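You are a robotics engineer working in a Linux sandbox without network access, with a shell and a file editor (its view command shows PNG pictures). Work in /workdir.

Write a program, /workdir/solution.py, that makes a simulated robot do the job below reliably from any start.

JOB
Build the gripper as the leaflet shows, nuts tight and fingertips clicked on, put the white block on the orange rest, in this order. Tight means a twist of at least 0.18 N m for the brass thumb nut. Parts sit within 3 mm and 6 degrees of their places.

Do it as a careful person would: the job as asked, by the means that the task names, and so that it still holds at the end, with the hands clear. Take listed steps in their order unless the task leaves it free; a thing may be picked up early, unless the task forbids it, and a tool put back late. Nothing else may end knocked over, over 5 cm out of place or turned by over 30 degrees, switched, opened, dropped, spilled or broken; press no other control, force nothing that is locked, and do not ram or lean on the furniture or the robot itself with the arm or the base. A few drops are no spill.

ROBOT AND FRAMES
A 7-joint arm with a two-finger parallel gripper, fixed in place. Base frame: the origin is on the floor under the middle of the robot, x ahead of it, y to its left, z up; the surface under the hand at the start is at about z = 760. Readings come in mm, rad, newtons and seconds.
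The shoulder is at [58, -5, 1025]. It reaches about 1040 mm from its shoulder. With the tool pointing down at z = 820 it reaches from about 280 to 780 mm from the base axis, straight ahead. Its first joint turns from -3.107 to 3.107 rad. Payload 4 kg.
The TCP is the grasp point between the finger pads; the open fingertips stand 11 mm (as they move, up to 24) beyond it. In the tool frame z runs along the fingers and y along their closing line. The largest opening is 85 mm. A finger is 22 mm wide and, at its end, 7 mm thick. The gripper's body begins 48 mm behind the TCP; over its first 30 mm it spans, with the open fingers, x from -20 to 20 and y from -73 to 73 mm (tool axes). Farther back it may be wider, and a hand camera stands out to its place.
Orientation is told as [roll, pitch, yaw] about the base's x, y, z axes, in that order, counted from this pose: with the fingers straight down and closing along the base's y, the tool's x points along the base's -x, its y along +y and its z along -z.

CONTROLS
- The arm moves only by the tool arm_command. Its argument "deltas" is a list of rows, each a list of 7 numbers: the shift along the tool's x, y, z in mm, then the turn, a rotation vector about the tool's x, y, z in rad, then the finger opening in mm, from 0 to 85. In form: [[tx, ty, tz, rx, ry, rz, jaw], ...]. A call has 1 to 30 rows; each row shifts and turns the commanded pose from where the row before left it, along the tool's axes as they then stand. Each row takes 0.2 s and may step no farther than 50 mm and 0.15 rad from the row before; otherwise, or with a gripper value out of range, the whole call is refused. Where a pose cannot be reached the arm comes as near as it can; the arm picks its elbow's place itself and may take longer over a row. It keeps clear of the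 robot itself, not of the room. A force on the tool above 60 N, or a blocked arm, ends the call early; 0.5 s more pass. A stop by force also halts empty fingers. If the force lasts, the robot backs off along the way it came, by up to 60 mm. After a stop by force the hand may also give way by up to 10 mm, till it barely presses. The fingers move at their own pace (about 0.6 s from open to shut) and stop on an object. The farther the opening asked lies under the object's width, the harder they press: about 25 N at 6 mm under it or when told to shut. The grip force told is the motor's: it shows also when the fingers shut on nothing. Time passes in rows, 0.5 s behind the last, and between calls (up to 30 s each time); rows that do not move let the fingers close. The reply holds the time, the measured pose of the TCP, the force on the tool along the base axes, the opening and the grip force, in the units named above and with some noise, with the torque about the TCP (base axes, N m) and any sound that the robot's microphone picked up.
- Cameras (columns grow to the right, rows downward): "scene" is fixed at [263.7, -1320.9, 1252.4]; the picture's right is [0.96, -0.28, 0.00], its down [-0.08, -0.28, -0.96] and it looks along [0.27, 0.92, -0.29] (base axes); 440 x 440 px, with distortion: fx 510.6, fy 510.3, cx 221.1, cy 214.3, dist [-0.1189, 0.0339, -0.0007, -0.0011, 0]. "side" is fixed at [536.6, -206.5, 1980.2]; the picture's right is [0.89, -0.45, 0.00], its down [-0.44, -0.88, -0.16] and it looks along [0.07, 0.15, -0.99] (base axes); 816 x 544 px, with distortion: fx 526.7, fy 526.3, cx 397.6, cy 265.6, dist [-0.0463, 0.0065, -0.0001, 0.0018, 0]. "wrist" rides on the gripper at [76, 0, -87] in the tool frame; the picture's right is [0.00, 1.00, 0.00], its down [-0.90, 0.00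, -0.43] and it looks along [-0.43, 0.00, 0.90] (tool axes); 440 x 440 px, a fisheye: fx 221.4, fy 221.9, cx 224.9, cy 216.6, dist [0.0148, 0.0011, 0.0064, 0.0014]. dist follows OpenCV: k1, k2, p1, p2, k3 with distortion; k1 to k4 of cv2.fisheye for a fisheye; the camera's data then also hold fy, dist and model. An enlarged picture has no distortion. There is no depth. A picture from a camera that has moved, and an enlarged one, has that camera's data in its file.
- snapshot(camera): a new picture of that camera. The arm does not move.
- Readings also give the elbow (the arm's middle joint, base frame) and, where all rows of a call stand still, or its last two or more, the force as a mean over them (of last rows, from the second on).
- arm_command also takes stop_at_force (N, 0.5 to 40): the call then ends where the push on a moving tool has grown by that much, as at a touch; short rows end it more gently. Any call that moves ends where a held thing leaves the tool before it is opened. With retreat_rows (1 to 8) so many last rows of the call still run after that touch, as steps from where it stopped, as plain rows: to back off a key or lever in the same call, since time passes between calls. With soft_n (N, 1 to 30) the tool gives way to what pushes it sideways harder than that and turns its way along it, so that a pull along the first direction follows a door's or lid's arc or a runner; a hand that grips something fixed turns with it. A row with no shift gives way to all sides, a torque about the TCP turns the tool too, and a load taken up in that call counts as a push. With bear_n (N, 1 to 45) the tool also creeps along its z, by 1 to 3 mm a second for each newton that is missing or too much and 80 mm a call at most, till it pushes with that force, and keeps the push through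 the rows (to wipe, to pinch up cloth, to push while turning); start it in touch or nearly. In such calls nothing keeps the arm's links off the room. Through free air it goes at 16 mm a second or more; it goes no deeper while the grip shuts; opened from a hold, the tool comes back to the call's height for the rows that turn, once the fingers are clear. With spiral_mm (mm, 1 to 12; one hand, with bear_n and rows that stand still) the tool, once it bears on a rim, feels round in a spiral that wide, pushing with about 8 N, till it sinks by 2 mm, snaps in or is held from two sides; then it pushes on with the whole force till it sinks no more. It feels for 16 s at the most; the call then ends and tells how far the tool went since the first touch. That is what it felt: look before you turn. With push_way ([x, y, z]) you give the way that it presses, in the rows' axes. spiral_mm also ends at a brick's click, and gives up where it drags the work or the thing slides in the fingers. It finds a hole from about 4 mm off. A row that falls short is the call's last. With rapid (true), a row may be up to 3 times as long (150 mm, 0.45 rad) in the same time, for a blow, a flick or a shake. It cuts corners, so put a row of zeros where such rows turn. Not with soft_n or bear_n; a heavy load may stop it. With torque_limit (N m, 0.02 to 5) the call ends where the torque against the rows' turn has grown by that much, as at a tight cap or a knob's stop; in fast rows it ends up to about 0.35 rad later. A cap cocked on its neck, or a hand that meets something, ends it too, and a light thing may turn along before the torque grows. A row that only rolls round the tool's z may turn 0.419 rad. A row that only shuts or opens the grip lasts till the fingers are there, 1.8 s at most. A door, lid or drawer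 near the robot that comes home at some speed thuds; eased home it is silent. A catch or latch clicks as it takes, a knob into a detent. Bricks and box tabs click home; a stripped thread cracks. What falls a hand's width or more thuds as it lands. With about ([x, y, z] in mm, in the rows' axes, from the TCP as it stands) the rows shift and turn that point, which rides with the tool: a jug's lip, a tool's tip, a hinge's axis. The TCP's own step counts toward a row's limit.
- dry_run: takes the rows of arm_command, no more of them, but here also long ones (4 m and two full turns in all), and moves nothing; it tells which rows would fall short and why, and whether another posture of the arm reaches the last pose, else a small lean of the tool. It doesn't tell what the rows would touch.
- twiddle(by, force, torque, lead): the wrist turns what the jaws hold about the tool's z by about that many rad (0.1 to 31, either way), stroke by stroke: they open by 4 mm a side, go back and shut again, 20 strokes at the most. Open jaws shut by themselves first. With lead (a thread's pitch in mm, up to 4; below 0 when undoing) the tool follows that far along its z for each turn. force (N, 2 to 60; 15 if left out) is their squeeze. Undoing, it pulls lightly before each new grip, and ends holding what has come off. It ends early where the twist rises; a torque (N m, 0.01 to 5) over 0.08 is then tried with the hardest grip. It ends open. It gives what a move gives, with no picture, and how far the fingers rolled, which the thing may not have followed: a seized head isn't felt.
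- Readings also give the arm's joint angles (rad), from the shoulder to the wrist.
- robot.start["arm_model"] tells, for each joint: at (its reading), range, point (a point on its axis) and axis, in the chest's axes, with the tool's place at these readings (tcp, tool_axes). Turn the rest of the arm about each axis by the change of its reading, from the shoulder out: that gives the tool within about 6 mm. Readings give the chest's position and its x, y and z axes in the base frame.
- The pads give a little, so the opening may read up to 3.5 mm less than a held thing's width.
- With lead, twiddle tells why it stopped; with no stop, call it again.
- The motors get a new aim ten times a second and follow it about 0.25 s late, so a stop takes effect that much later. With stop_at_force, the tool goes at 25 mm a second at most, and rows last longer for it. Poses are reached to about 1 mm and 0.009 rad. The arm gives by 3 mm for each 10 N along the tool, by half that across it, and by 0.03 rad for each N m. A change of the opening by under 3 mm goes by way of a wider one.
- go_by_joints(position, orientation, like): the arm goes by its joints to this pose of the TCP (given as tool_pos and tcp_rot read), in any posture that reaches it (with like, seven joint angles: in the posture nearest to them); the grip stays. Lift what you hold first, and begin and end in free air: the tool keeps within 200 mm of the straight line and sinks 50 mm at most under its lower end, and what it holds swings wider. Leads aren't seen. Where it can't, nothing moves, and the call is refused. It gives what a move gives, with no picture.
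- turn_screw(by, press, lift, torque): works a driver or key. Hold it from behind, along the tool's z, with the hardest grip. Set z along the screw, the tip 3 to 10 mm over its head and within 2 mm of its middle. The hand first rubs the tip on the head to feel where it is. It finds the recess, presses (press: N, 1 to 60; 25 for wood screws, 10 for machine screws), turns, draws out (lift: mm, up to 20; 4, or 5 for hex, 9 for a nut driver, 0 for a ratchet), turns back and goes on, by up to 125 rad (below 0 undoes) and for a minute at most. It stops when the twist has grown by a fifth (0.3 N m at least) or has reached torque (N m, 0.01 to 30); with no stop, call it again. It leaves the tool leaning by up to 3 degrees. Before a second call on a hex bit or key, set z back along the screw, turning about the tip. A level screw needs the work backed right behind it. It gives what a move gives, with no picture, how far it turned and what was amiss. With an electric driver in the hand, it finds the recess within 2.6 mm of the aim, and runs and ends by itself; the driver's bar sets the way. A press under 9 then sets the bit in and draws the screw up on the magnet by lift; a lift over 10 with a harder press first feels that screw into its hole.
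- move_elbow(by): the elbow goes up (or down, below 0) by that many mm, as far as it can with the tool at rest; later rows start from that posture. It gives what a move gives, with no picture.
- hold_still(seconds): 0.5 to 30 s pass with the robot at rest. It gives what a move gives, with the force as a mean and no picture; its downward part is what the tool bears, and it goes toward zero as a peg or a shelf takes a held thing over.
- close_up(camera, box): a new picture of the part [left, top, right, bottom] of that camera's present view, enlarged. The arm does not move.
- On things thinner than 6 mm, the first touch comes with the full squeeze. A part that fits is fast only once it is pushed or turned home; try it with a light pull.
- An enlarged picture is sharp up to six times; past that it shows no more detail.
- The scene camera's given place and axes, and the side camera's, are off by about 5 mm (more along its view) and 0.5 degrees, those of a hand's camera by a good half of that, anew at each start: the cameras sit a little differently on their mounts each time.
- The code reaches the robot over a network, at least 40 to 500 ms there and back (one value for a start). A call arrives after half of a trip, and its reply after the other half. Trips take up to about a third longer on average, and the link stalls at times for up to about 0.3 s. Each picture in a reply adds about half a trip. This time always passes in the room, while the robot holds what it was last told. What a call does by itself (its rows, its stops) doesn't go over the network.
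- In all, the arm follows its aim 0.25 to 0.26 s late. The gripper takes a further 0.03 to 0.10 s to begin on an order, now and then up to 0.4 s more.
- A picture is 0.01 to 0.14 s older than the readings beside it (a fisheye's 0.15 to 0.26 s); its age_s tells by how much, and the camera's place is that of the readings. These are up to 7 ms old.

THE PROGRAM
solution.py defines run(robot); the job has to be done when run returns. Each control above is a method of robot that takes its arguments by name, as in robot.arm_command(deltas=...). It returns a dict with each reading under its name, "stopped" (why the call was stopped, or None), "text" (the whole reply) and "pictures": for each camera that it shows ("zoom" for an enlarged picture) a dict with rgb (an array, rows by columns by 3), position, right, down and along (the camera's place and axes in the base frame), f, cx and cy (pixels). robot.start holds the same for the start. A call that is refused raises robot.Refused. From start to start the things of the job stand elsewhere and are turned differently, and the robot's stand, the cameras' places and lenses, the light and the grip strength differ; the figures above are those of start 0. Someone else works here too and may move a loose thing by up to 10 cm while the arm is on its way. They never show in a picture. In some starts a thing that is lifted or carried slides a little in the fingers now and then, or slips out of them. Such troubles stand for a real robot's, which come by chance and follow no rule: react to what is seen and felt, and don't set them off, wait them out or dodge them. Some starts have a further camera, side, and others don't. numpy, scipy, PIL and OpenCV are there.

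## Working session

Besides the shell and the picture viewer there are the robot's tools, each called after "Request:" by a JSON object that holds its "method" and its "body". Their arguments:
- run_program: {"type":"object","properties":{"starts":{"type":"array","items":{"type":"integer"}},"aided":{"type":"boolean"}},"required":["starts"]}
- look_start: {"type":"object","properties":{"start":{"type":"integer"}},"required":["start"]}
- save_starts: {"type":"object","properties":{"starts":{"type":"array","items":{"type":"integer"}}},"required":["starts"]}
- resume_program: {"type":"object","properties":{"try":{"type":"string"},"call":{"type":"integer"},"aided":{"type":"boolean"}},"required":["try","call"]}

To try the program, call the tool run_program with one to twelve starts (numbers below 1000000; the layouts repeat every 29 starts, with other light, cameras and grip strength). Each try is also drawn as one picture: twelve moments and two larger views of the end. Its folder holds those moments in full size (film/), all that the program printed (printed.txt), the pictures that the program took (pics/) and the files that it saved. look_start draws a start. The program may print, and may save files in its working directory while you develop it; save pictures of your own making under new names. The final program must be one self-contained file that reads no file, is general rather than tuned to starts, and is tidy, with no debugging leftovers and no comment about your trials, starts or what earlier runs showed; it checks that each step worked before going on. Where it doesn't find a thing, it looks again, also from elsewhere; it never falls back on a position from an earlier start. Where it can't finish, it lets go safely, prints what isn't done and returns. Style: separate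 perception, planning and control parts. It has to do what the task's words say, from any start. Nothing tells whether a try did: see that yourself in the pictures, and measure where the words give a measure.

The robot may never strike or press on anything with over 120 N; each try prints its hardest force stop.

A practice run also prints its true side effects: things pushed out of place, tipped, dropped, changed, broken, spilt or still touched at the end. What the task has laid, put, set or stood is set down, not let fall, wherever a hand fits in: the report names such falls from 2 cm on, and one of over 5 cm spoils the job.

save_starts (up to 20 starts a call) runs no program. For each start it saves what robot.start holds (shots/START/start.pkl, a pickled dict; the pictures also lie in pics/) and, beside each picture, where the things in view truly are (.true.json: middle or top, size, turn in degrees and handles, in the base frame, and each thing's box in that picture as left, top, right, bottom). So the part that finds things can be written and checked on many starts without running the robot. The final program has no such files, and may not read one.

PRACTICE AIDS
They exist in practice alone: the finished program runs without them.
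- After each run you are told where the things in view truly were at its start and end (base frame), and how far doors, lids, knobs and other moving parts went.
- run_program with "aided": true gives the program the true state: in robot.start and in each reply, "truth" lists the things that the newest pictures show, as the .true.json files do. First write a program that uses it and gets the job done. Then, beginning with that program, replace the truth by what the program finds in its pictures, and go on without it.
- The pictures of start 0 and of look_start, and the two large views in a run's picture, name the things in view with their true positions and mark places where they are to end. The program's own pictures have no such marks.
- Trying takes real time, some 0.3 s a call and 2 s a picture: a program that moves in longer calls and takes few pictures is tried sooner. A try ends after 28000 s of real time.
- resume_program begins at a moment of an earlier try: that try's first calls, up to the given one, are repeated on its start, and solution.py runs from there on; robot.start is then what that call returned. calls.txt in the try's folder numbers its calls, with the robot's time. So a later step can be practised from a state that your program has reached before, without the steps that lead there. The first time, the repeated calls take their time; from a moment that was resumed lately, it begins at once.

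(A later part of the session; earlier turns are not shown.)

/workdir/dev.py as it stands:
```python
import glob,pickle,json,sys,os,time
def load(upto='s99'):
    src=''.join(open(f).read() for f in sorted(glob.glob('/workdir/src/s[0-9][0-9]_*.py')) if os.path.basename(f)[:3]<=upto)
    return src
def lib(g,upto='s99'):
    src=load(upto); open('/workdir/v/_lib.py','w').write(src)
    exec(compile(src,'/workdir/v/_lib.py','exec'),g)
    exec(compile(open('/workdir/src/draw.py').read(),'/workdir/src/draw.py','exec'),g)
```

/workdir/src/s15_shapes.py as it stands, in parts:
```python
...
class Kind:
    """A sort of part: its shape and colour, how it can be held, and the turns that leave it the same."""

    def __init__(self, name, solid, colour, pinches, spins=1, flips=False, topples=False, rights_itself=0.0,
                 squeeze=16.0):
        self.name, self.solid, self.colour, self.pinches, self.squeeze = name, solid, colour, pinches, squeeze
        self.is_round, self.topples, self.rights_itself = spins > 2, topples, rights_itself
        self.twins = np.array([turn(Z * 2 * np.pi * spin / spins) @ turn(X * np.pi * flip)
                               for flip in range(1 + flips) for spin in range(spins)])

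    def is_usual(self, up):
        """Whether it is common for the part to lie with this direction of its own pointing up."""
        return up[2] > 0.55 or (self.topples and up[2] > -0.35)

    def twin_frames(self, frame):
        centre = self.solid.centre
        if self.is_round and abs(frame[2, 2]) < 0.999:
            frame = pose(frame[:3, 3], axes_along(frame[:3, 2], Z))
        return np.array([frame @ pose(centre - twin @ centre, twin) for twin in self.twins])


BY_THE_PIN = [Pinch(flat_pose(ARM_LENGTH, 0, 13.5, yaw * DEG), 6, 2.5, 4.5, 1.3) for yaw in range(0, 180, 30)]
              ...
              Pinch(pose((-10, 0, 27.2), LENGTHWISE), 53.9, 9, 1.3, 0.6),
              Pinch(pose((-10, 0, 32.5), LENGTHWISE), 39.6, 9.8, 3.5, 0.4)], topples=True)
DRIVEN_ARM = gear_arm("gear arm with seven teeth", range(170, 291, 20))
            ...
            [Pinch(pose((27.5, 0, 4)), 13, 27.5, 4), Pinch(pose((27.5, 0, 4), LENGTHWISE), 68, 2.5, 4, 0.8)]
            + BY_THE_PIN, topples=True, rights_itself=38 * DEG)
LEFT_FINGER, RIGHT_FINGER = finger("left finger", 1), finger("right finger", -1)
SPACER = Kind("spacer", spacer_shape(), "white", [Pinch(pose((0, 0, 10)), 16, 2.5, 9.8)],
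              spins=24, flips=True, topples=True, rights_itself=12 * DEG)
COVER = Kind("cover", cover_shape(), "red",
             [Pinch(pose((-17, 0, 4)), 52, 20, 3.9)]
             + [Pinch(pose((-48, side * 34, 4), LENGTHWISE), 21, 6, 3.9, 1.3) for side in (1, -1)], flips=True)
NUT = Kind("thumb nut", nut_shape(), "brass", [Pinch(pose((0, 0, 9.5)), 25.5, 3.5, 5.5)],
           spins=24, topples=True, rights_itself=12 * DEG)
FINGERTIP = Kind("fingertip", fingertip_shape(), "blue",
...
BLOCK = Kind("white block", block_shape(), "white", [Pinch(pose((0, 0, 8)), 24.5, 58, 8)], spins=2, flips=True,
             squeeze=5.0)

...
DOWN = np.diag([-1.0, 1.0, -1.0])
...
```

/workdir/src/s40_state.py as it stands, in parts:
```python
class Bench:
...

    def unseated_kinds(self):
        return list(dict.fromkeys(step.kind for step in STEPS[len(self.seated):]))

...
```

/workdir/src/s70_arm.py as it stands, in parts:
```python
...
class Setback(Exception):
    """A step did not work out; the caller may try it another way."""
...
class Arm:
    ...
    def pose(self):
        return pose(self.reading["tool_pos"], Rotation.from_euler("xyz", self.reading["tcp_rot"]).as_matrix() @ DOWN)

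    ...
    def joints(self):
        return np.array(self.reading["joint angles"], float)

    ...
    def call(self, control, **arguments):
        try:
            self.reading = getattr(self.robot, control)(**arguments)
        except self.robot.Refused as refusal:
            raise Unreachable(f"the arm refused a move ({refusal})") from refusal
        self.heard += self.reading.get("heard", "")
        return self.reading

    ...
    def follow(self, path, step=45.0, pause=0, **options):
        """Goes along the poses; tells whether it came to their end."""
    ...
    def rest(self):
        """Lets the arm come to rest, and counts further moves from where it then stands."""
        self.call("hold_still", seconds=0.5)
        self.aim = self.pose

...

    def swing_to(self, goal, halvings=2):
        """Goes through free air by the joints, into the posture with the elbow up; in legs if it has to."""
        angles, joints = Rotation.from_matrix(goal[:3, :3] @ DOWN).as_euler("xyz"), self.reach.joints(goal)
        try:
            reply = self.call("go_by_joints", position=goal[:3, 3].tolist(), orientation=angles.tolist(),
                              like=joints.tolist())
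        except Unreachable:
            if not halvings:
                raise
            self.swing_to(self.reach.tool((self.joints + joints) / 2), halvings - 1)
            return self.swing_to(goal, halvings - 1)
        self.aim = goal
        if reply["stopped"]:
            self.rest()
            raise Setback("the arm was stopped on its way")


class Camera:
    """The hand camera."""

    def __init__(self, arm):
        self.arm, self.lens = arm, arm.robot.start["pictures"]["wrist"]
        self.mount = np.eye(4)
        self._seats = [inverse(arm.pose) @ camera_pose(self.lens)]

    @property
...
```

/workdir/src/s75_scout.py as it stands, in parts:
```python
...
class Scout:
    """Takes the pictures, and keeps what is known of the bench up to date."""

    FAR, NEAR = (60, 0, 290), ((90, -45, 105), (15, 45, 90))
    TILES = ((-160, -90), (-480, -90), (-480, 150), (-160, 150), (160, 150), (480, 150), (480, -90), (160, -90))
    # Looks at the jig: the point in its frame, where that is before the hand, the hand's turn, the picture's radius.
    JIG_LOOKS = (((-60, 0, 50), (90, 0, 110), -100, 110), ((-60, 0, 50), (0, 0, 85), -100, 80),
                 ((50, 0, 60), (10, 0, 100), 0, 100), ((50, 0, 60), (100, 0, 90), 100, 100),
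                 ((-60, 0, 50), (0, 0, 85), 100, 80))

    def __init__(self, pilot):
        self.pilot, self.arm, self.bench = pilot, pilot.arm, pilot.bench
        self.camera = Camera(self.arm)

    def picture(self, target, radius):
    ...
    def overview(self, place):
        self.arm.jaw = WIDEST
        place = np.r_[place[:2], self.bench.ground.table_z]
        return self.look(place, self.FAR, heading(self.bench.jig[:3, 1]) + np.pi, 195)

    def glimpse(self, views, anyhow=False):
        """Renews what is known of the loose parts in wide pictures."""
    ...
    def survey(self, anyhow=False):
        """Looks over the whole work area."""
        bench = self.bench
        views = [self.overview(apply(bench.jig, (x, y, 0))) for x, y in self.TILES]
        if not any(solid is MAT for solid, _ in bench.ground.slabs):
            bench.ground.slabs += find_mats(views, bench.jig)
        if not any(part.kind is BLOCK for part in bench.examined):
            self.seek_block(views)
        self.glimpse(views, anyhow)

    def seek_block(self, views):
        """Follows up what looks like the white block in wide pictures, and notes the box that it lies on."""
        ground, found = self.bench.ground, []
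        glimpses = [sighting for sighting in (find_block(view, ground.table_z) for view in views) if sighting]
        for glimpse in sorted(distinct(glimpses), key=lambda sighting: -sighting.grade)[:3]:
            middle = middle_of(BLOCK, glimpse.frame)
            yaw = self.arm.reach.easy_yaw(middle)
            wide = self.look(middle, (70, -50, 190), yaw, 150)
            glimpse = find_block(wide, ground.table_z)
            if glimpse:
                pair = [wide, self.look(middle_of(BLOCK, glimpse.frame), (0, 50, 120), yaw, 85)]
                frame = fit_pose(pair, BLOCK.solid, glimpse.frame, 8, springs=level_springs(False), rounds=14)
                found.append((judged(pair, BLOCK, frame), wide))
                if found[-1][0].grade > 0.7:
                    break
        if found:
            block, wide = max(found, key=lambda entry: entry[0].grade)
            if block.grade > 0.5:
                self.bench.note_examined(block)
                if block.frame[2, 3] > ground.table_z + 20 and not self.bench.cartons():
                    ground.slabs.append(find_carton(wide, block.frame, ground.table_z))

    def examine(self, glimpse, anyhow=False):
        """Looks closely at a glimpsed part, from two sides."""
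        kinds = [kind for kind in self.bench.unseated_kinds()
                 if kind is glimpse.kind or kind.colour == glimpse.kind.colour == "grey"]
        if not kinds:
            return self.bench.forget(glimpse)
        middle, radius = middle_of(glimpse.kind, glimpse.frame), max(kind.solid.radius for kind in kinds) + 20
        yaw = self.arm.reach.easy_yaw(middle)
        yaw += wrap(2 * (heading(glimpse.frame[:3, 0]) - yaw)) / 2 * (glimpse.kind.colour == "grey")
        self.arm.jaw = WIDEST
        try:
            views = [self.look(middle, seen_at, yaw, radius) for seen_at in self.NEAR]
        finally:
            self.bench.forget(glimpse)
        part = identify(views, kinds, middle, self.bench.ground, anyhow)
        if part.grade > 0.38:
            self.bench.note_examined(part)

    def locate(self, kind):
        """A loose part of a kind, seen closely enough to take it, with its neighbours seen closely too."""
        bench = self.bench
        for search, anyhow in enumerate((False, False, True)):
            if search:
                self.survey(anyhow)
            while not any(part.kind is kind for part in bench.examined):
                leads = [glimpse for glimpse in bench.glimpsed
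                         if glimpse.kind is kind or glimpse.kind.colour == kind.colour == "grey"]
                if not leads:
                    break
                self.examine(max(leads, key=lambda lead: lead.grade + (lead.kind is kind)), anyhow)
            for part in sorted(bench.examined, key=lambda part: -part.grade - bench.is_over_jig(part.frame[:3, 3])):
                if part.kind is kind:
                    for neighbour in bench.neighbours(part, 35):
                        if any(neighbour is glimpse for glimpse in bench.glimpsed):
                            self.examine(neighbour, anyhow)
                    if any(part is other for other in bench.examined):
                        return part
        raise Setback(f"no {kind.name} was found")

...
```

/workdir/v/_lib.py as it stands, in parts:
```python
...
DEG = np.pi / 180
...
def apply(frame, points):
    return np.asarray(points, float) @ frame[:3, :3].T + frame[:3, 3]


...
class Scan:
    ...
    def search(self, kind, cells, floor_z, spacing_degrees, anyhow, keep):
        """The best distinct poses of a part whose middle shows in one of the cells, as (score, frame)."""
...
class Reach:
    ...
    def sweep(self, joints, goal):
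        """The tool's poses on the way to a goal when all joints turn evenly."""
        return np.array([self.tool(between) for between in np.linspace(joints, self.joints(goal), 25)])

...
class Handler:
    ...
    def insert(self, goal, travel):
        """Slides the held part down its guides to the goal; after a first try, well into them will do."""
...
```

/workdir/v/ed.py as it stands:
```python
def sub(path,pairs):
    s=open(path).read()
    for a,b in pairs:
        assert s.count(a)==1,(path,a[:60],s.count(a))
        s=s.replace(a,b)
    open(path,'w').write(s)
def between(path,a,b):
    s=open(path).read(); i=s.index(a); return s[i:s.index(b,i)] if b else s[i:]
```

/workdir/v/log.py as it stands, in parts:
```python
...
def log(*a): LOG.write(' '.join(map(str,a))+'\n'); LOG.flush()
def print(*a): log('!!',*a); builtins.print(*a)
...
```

```bash
cd /workdir; awk '/STEP 7/,/STEP 9/' runs/025_start11/log.txt | cut -c1-200 | head -50; N=4 ./py v/vw.py 025_start11 77 78 79 80
```

```text
STEP 7 spacer call 296 clock 588 real 1143 cpu 124
  id v77 spacer g0.73 [ 659. -216.  768.] t93 err[-0.3  0.1 -0. ] tilt90 1s
  to_seat None
  to_mat 0.4(g0.4 s0.0 e0.0) w16 o27/23 lean 3/0 1s
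  confirm v79 d[-0. -0. -0.] r[ 0.1 -0.2  0. ] err[-0.3  0.1 -0. ] tilt90
   #306 arm_com {'stop_at_force': 4} z801.2 F [-0.6  0.7  0.2] Tz 0.00 w26.9 g0 stopped in row 11: FORCE 
!! Setback in fitting the spacer: the fingers did not get a good hold of it.
  id v81 spacer g0.69 [ 659. -216.  768.] t87 err[-0.4  0.1  0. ] tilt90 1s
  to_seat None
  to_mat 0.9(g0.4 s0.2 e0.2) w16 o27/23 lean 12/15 1s
  confirm v83 d[-0.2 -0.1  0.4] r[-0.1  0.3 -0. ] err[-0.8 -0.2  0. ] tilt90
   #322 arm_com {'stop_at_force': 4} z800.2 F [ 0.  -0.1  0.2] Tz 0.04 w27.8 g0 stopped in row 11: FORCE 
!! Setback in fitting the spacer: the fingers did not get a good hold of it.
  id v85 spacer g0.72 [ 659. -216.  768.] t93 err[-0.4  0.1 -0.4] tilt90 1s
  to_seat None
  to_mat 1.3(g0.5 s0.3 e0.4) w16 o27/23 lean 27/30 1s
  confirm v87 d[-0.2 -0.1 -1. ] r[ 0.1 -0.4  0. ] err[-1.4 -0.2 -0.4] tilt90
   #338 arm_com {'stop_at_force': 4} z797.3 F [ 0.   0.5 -0.2] Tz 0.02 w27.2 g0 stopped in row 13: FORCE 
!! Setback in fitting the spacer: the fingers did not get a good hold of it.
  id v89 spacer g0.70 [ 659. -216.  768.] t87 err[-0.2  0.2  0.2] tilt90 1s
  to_seat None
  to_mat 1.6(g0.9 s0.7 e0.0) w16 o27/23 lean 15/0 1s
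  confirm v91 d[-0.1 -0.7 -0.3] r[ 0.2 -0.   0. ] err[ 0.1 -0.5  0.2] tilt90
   #354 arm_com {'stop_at_force': 4} z805.1 F [ 0.3 -0.2  0.5] Tz 0.00 w27.4 g0 stopped in row 10: FORCE 
!! Setback in fitting the spacer: the fingers did not get a good hold of it.
  id v93 spacer g0.67 [ 659. -216.  768.] t87 err[-0.4  0.1  0.1] tilt90 2s
  to_seat None
  to_mat 1.9(g0.3 s0.8 e0.8) w16 o23/23 lean 50/52 1s
  confirm v95 d[ 0.1  0.2  1.7] r[-0.  0. -0.] err[-2.1  0.2  0.1] tilt90
  took w15.9 g30
  hand v96 g0.63 d [ 0.5 -0.   0.6] r [-0.   0.5  0. ] err[-2.4  0.7 -0.1] tilt88 aim d[-1.2  0.3 -0.8] r[ 0.3  0.1 -0. ]
   #380 arm_com {'stop_at_force': 2.5} z796.3 F [-0.4 -0.7 -0.1] Tz 0.00 w15.9 g30 stopped in row 12: FORCE 
  id v97 spacer g0.68 [ 581. -217.  778.] t90 err[-0.3 -0.5  0.3] tilt90 1s
  to_seat 3.3(g0.1 s0.6 e2.6) w16 o27/23 lean 53/37 1s
  confirm v99 d[-0.   0.   1.8] r[-0.2 -0.   0. ] err[-2.   0.2  0.2] tilt90
  took w16.3 g30
  hand v100 g0.49 d [ 1.   0.   0.8] r [-0.   0.4  0. ] err[-0.5  1.1  1.4] tilt180 aim d[ 1.3 -0.5 -0.2] r[ 0.   0.1  0. ]
  steer [ 0.3 -0.1  0.3]
  slide [-0.   0.2  1.2] F [ 2.3  1.1  7.4]
  hand v101 g0.78 d [-0.   0.1  0.1] r [-0.1  0.2  0. ] err[-0.7  1.5  0.9] tilt180 aim d[-2.1 -0.6 -4.2] r[-0.1 -0.2  0.2]
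  inspect v102 g0.72 d[ 0.9 -0.4  0. ] r[ 0.   0.  -6.4] err[-0.8 -0.4  0.3] tilt180
STEP 8 spacer call 424 clock 858 real 1529 cpu 184
  id v104 spacer g0.87 [ 641. -154.  771.] t0 err[-0.3 -0.8  0.9] tilt0 1s
  to_seat 0.1(g0.0 s0.1 e0.0) w16 o27/23 lean 0/0 0s
  confirm v106 d[-0.2 -0.  -0. ] r[ 0.   0.   0.2] err[-0.1 -0.8  0.9] tilt0
  took w16.0 g30
  hand v107 g0.56 d [-0.1  0.1  0.1] r [ 0.  -0.2 -0. ] err[-0.9  0.3  0.6] tilt1 aim d[ 0.3 -0.5 -0.4] r[ 0.  -0.   0.1]
  steer [-0.2 -0.  -0.5]
  slide [ 0.4 -0.   0.6] F [ 1.  -0.4  2.7]
  hand v108 g0.52 d [-0.1 -0.   0. ] r [ 0.1 -0.3  0. ] err[-0.7 -0.7  1. ] tilt1 aim d[ 0.4 -0.3 -2. ] r[-0.  -0.3  0.1]
```

View /workdir/v/a.png

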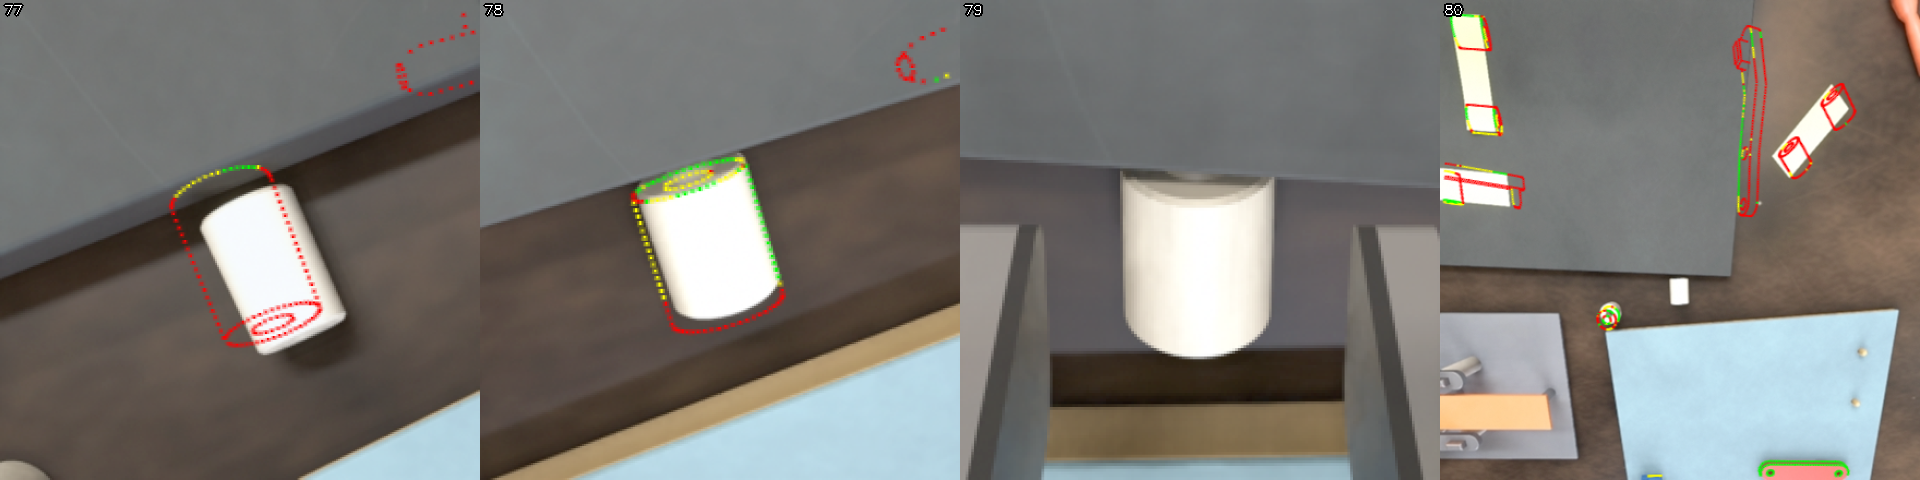

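```bash
cd /workdir; for f in runs/02[2-5]*/log.txt; do grep -B3 "left the tool\|slipped" $f | grep -v "^survey" | cut -c1-130 | awk -v f=$f 'BEGIN{p=0} {if(!p){print f;p=1} print}'; done | grep -v "to_seat\|confirm\|^--" | head -60
```

```text
runs/022_start7/log.txt
  to_mat 3.6(g2.2 s0.5 e0.9) w6 o17/13 lean 18/38 1s
!! gear arm with seven teeth: it slipped out of the fingers
  took w12.9 g33
   #141 go_by_j {} z891.1 F [ 0.1  0.2  0.1] Tz -0.01 w0.0 g26 the held thing left the tool; the commanded pose is now the measure
!! gear arm with seven teeth: the arm was stopped on its way
!! gear arm with seven teeth: it slipped out of the fingers
STEP 2 six call 323 clock 728 real 1158 cpu 121
!! gear arm with six teeth: it slipped out of the fingers
  took w12.9 g33
   #350 go_by_j {} z890.5 F [ 0.2  0.7 -1.1] Tz 0.01 w0.0 g27 the held thing left the tool; the commanded pose is now the measured
!! gear arm with six teeth: the arm was stopped on its way
!! gear arm with six teeth: it slipped out of the fingers
runs/025_start0/log.txt
  id v43 link g0.58 [ 504.  424.  781.] t0 err[-0.2  0.5  0.8] tilt0 2s
!! Setback in fitting the link: it slipped out of the fingers.
   #204 arm_com {} z831.4 F [ 0.2  0.1  0.6] Tz 0.03 w0.0 g18 stopped in row 1: the held thing left the tool; the commanded pose i
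  took w15.6 g25
   #356 go_by_j {} z898.2 F [-0.4 -0.8 -0.4] Tz 0.04 w0.0 g20 the held thing left the tool; the commanded pose is now the measured
  id v102 cover g0.83 [ 586. -502.  764.] t0 err[ 0.4 -0.2  0.2] tilt0 2s
!! Setback in fitting the cover: it slipped out of the fingers.
   #472 arm_com {} z817.8 F [ 0.1 -0.5  0.9] Tz 0.02 w36.3 g0 stopped in row 2: the held thing left the tool; the commanded pose i
  took w25.3 g25
   #573 go_by_j {} z894.5 F [ 0.2  1.1 -1.1] Tz -0.07 w9.2 g0 the held thing left the tool; the commanded pose is now the measured
runs/025_start16/log.txt
  took w14.8 g34
   #262 go_by_j {} z878.8 F [-0.1 -1.  -0.6] Tz -0.03 w0.0 g27 the held thing left the tool; the commanded pose is now the measure
runs/025_start20/log.txt
  took w12.8 g28
   #173 go_by_j {} z897.2 F [-0.6 -2.5  0.7] Tz -0.03 w0.0 g24 the held thing left the tool; the commanded pose is now the measure
runs/025_start6/log.txt
  to_mat 2.4(g0.8 s0.9 e0.6) w54 o65/61 lean 45/45 1s
  took w54.1 g42
   #110 go_by_j {} z916.3 F [-0.4  0.3  0. ] Tz 0.02 w37.9 g0 the held thing left the tool; the commanded pose is now the measured
```

```bash
cd /workdir; cat > v/k2.py <<'E'
import re,glob
for f in sorted(glob.glob('/workdir/runs/02[2-5]*/log.txt')):
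    L=open(f).read().splitlines(); last=None; jig=''
    for i,l in enumerate(L):
        if l.startswith('cal'): jig=l[4:26]
        if l.startswith('STEP'): name=l.split()[2]; 
        if l.startswith('  id') and name in l: last=l
        if 'left the tool' in l:
            nx=[x for x in L[i:] if x.startswith('  id') and name in x][:1]
            g=lambda s:re.search(r'\[.*?\] t\d+',s).group(0) if s else None
            print(f[14:26],jig,name,g(last),'->',g(nx[0]) if nx else None,l.split()[1],re.search(r'z\d+',l).group(0))
E
python v/k2.py; ls runs/025_start0; sed -n '204p;356p;472p;573p' runs/025_start0/calls.txt | cut -c1-200
```

```text
022_start7/l [ 416.4  139.8  760.3] seven [ 401.  515.  781.] t0 -> [ 453.  402.  781.] t0 go_by_j z891
022_start7/l [ 416.4  139.8  760.3] six [ 361.  399.  781.] t0 -> [ 335.  346.  781.] t0 go_by_j z890
025_start0/l [ 497.7   32.9  760.3] link [ 504.  424.  781.] t0 -> [ 494.  417.  781.] t0 arm_com z831
025_start0/l [ 497.7   32.9  760.3] spacer [ 572. -242.  780.] t0 -> [ 590.   57.  768.] t90 go_by_j z898
025_start0/l [ 497.7   32.9  760.3] cover [ 586. -502.  764.] t0 -> [ 586. -502.  764.] t0 arm_com z817
025_start0/l [ 497.7   32.9  760.3] thumb [ 570.  293.  778.] t0 -> [ 567.  288.  778.] t0 go_by_j z894
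025_start16/ [ 465.2  137.1  760.1] right [ 522. -222.  778.] t0 -> [ 543. -213.  778.] t11 go_by_j z878
025_start20/ [ 559.4   73.2  760.3] link [ 411.  491.  778.] t14 -> [ 635.  566.  767.] t90 go_by_j z897
025_start6/l [ 515.1  140.8  760.1] servo [ 520. -113.  780.] t90 -> [ 524. -122.  780.] t90 go_by_j z916
aim.txt
calls.txt
film
film.png
log.txt
pics
printed.txt
solution.py
state0.pkl
state1.pkl
state10.pkl
state11.pkl
state12.pkl
state13.pkl
state14.pkl
state2.pkl
state3.pkl
state4.pkl
state5.pkl
state6.pkl
state7.pkl
state8.pkl
state9.pkl
vw
204 417.0 s arm_command
356 680.0 s go_by_joints
472 926.1 s arm_command
573 1116.6 s go_by_joints
```

```bash
cd /workdir; cat > v/e3.py <<'E'
import sys; sys.path.insert(0,'/workdir/v')
from ed import *
sub('src/s15_shapes.py',[
('''    """A sort of part: its shape and colour, how it can be held, and the turns that leave it the same."""

    def __init__(self, name, solid, colour, pinches, spins=1, flips=False, topples=False, rights_itself=0.0,
                 squeeze=16.0):
        self.name, self.solid, self.colour, self.pinches, self.squeeze = name, solid, colour, pinches, squeeze
''','''    """A sort of part: its shape and colour, how it can be held, and the turns that leave it the same.

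    A sighting of it is believed from the grade `sure` on; plain shapes, which other things resemble, need more.
    """

    def __init__(self, name, solid, colour, pinches, spins=1, flips=False, topples=False, rights_itself=0.0,
                 squeeze=16.0, sure=0.43):
        self.name, self.solid, self.colour, self.sure = name, solid, colour, sure
        self.pinches, self.squeeze = pinches, squeeze
'''),
("0.4)], topples=True)","0.4)], topples=True, sure=0.38)"),
("+ BY_THE_PIN, topples=True, rights_itself=38 * DEG)","+ BY_THE_PIN, topples=True, rights_itself=38 * DEG, sure=0.4)"),
("spins=24, flips=True, topples=True, rights_itself=12 * DEG)","spins=24, flips=True, topples=True, rights_itself=12 * DEG, sure=0.58)"),
("6, 3.9, 1.3) for side in (1, -1)], flips=True)","6, 3.9, 1.3) for side in (1, -1)],\n             flips=True, sure=0.5)"),
("           spins=24, topples=True, rights_itself=12 * DEG)","           spins=24, topples=True, rights_itself=12 * DEG, sure=0.5)"),
("             squeeze=5.0)","             squeeze=5.0, sure=0.5)"),
])
sub('src/s75_scout.py',[
("        if part.grade > 0.38:\n","        if part.grade > part.kind.sure - 0.05 * anyhow:\n"),
("            if block.grade > 0.5:\n","            if block.grade > BLOCK.sure:\n"),
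("(480, -90), (160, -90))\n","(480, -90), (160, -90))\n    OUTER_TILES = ((-140, 310), (160, 330), (450, 330), (740, 40), (-740, 40), (-430, 330))\n"),
('''        """Looks over the whole work area."""
        bench = self.bench
        views = [self.overview(apply(bench.jig, (x, y, 0))) for x, y in self.TILES]
''','''        """Looks over the whole work area; farther out too for the block, or when parts may lie anyhow."""
        bench = self.bench
        views = [self.overview(apply(bench.jig, (x, y, 0))) for x, y in self.TILES]
'''),
('''        if not any(part.kind is BLOCK for part in bench.examined):
            self.seek_block(views)
        self.glimpse(views, anyhow)
''','''        self.seek_block(views)
        for x, y in self.OUTER_TILES:
            if anyhow or not bench.has(BLOCK):
                with suppress(Setback):
                    views.append(self.overview(apply(bench.jig, (x, y, 0))))
                    self.seek_block(views[-1:])
        self.glimpse(views, anyhow)
'''),
('''        ground, found = self.bench.ground, []
''','''        if self.bench.has(BLOCK):
            return
        ground, found = self.bench.ground, []
'''),
("            while not any(part.kind is kind for part in bench.examined):","            while not bench.has(kind):"),
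])
sub('src/s40_state.py',[
('''    def unseated_kinds(self):''','''    def has(self, kind):
        """Whether a loose part of a kind has been seen closely."""
        return any(part.kind is kind for part in self.examined)

    def unseated_kinds(self):'''),
])
a=open('src/s70_arm.py').read()
i=a.index('    def swing_to('); j=a.index('class Camera:')
a=a[:i]+'''    def go_by_joints(self, goal):
        angles = Rotation.from_matrix(goal[:3, :3] @ DOWN).as_euler("xyz")
        reply = self.call("go_by_joints", position=goal[:3, 3].tolist(), orientation=angles.tolist(),
                          like=self.reach.joints(goal).tolist())
        self.aim = goal
        if reply["stopped"]:
            self.rest()
            raise Setback("the arm was stopped on its way")

    def swing_to(self, goal):
        """Goes through free air into the posture with the elbow up: by the joints, or else pose by pose."""
        try:
            self.go_by_joints(goal)
        except Unreachable:
            if not self.follow([*self.reach.sweep(self.joints, goal)[2:-1:2], goal]):
                raise
            with suppress(Unreachable):
                self.go_by_joints(goal)


'''+a[j:]
open('src/s70_arm.py','w').write(a)
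E
python v/e3.py; grep -n "def glimpse" -A12 src/s75_scout.py
```

```text
120:    def glimpse(self, views, anyhow=False):
121-        """Renews what is known of the loose parts in wide pictures."""
122-        bench = self.bench
123-        kinds = [kind for kind in bench.unseated_kinds() if anyhow or kind is not BLOCK]
124-        for part in bench.glimpsed + bench.examined:
125-            if part.kind in kinds and any(view.shows(view.project(part.frame[:3, 3]), 40) for view in views):
126-                bench.forget(part)
127-        for view in views:
128-            scan = Scan(view, view.ground_point(bench.ground.table_z + 12), 250)
129-            bench.note_glimpses(find_parts(scan, kinds, bench.ground, bench.open_ground(scan), anyhow))
130-
131-    def survey(self, anyhow=False):
132-        """Looks over the whole work area; farther out too for the block, or when parts may lie anyhow."""
```

```bash
cd /workdir; python - <<'E'
import sys; sys.path.insert(0,'/workdir/v')
from ed import *
sub('src/s75_scout.py',[("if anyhow or kind is not BLOCK]","if kind is not BLOCK or (anyhow and not bench.has(BLOCK))]")])
E
cat mk; rm v/NONUT; ./mk v/log.py; grep "STEP 1[01]" runs/025_start4/log.txt; echo "025_start4 10 12" > v/resume.txt
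```

```text
#!/bin/bash
# mk script.py : aided dev solution = lib + script ;  mk : final solution
cd /workdir
if [ -z "$1" ]; then cat src/s[0-9][0-9]_*.py > solution.py
else (cat src/s[0-9][0-9]_*.py; echo; echo "import pickle,sys,os,time"; cat src/draw.py "$@") > solution.py; fi
python -m py_compile solution.py && wc -l solution.py
2460 solution.py
STEP 10 thumb nut call 360 clock 863 real 1397 cpu 121
STEP 11 thumb nut call 398 clock 942 real 1514 cpu 127
```

Request:
{"method": "resume_program", "body": {"try": "025_start4", "call": 360, "aided": true}}

```text
start 4: the program ran to its end; ended at 1410 s after 111 calls; force stops 0; side effects: none; picture: runs/026_start4/film.png
truly, at the start (base frame, mm): gripper jig middle [496.0, 100.0, 802.0], turned -91.0 degrees; gripper servo middle [462.0, 580.0, 783.0], turned 75.0 degrees; gear arm middle [561.0, 401.0, 780.0], turned -77.0 degrees; finger link middle [458.0, 430.0, 780.0], turned 33.0 degrees; gripper finger middle [579.0, -139.0, 778.0], turned 86.0 degrees; nylon spacer middle [573.0, -381.0, 770.0], turned 12.0 degrees; gear arm middle [417.0, 335.0, 780.0], turned -65.0 degrees; finger link middle [564.0, 299.0, 780.0], turned -171.0 degrees; gripper finger middle [414.0, -114.0, 778.0], turned 38.0 degrees; nylon spacer middle [543.0, -267.0, 780.0], turned 67.0 degrees; gear cover middle [398.0, -374.0, 770.0], turned -173.0 degrees; fingertip middle [508.0, -379.0, 771.0], turned 9.0 degrees; brass thumb nut middle [584.0, 496.0, 777.0], turned -161.0 degrees; fingertip middle [549.0, -421.0, 769.0], turned 85.0 degrees; brass thumb nut middle [358.0, 106.0, 767.0], turned -9.0 degrees; white block middle [754.0, 226.0, 883.0]
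truly, at the end (base frame, mm): gripper jig middle [496.0, 100.0, 802.0], turned -91.0 degrees; gripper servo middle [516.0, 182.0, 797.0], turned -91.0 degrees; gear arm middle [527.0, 154.0, 822.0], turned -52.0 degrees; finger link middle [470.0, 120.0, 823.0], turned -131.0 degrees; gripper finger middle [537.0, 80.0, 829.0], turned -91.0 degrees; nylon spacer middle [536.0, 220.0, 810.0], turned 94.0 degrees; gear arm middle [468.0, 156.0, 823.0], turned -131.0 degrees; finger link middle [523.0, 119.0, 823.0], turned -51.0 degrees; gripper finger middle [455.0, 82.0, 829.0], turned -91.0 degrees; nylon spacer middle [462.0, 222.0, 810.0], turned 173.0 degrees; gear cover middle [498.0, 182.0, 824.0], turned -91.0 degrees; fingertip middle [508.0, -379.0, 771.0], turned 9.0 degrees; brass thumb nut middle [535.0, 220.0, 836.0], turned 134.0 degrees; fingertip middle [549.0, -421.0, 769.0], turned 85.0 degrees; brass thumb nut middle [461.0, 222.0, 836.0], turned -64.0 degrees; white block middle [754.0, 226.0, 883.0]
Stopped: dev stop.
Not done: the fingertip is not fitted; the fingertip is not fitted; the white block is not fitted.
```

```bash
cd /workdir; ls runs | tail -3; cut -c1-230 runs/026_start4/log.txt | grep -v "hand v\|steer\|confirm\|to_seat\|took"
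```

```text
025_start4
025_start6
026_start4
resume ['025_start4', '10', '12']
STEP 10 thumb nut call 360 clock 845 real 0 cpu 1
  id v1 thumb nut g0.75 [ 585.  495.  778.] t0 err[ 0.8 -0.5  0.7] tilt0 2s
   #382 arm_com {'stop_at_force': 5} z871.9 F [-0.1  0.1  0.2] Tz -0.02 w25.7 g25 stopped in row 7: FORCE; 
   #388 arm_com {'stop_at_force': 5} z862.9 F [-1.3  0.5 -0.5] Tz 0.02 w25.7 g25 stopped in row 7: FORCE; 
  slide [-0.4  0.3  0.1] F [-2.8  0.4  0.8]
  inspect v6 g0.73 d[-0.1 -0.1  0. ] r[ 0.   0.  -5.9] err[ 0.8 -0.1  0.2] tilt0
  inspect v8 g0.75 d[-0.1 -0.2  6. ] r[ 0.  -0.  -4.6] err[ 0.7 -0.1 -0.3] tilt0
   #408 twiddle {'by': 31, 'force': 15, 'torque': 0.25, 'lead': 1.0} z860.1 F [ 0.  -0.9 -0.6] Tz -0.02 w38.2 g0  {'fingers rolled': 16.057, 'strokes': 6}
   #410 twiddle {'by': 31, 'force': 15, 'torque': 0.25, 'lead': 1.0} z857.6 F [-1.2 -0.2 -0.5] Tz 0.00 w38.2 g0  {'fingers rolled': 15.708, 'strokes': 6}
   #412 twiddle {'by': 31, 'force': 15, 'torque': 0.25, 'lead': 1.0} z856.7 F [-0.5  0.  -0.4] Tz 0.01 w38.2 g0 the twist at the wrist rose to the torque asked for {'fingers rolled': 6.301, 'strokes': 5}
  inspect v10 g0.71 d[ 0.2  0.1  0. ] r[-0.  -0.   0.2] err[ 0.9 -0.4 -0.3] tilt0
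STEP 11 thumb nut call 420 clock 1139 real 530 cpu 7
  id v12 thumb nut g0.69 [ 359.  106.  768.] t0 err[ 0.5 -0.4  0.7] tilt0 1s
  slide [-0.2 -0.3 -0.4] F [-0.9 -0.9  5.6]
  inspect v17 g0.74 d[ 0.2  0.2  0. ] r[-0.  -0.   0.7] err[ 0.1 -0.8  0.2] tilt0
  inspect v19 g0.74 d[-0.1  0.4  6.9] r[ 0.1  0.3  1.7] err[ 0.3 -0.5  0.6] tilt0
   #458 twiddle {'by': 31, 'force': 15, 'torque': 0.25, 'lead': 1.0} z861.5 F [-0.5 -0.1 -0.3] Tz 0.02 w39.8 g0  {'fingers rolled': 16.232, 'strokes': 6}
   #460 twiddle {'by': 31, 'force': 15, 'torque': 0.25, 'lead': 1.0} z859.0 F [ 0.  -0.4  0. ] Tz -0.02 w38.4 g0  {'fingers rolled': 15.708, 'strokes': 6}
   #462 twiddle {'by': 31, 'force': 15, 'torque': 0.25, 'lead': 1.0} z857.2 F [ 0.  -0.3  0.2] Tz -0.01 w38.6 g0 the twist at the wrist rose to the torque asked for {'fingers rolled': 5.62, 'strokes': 4}
  inspect v21 g0.65 d[-0.1  0.3  0. ] r[ 0.   0.  -5.9] err[ 1.2 -0.5 -0.3] tilt0
STEP 12 fingertip call 470 clock 1407 real 1058 cpu 13
!! Stopped: dev stop.
!! Not done: the fingertip is not fitted; the fingertip is not fitted; the white block is not fitted.
END call 471 clock 1410 real 1059 cpu 13
```

```bash
cd /workdir; touch v/NONUT; ./mk v/log.py
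```

```text
2460 solution.py
```

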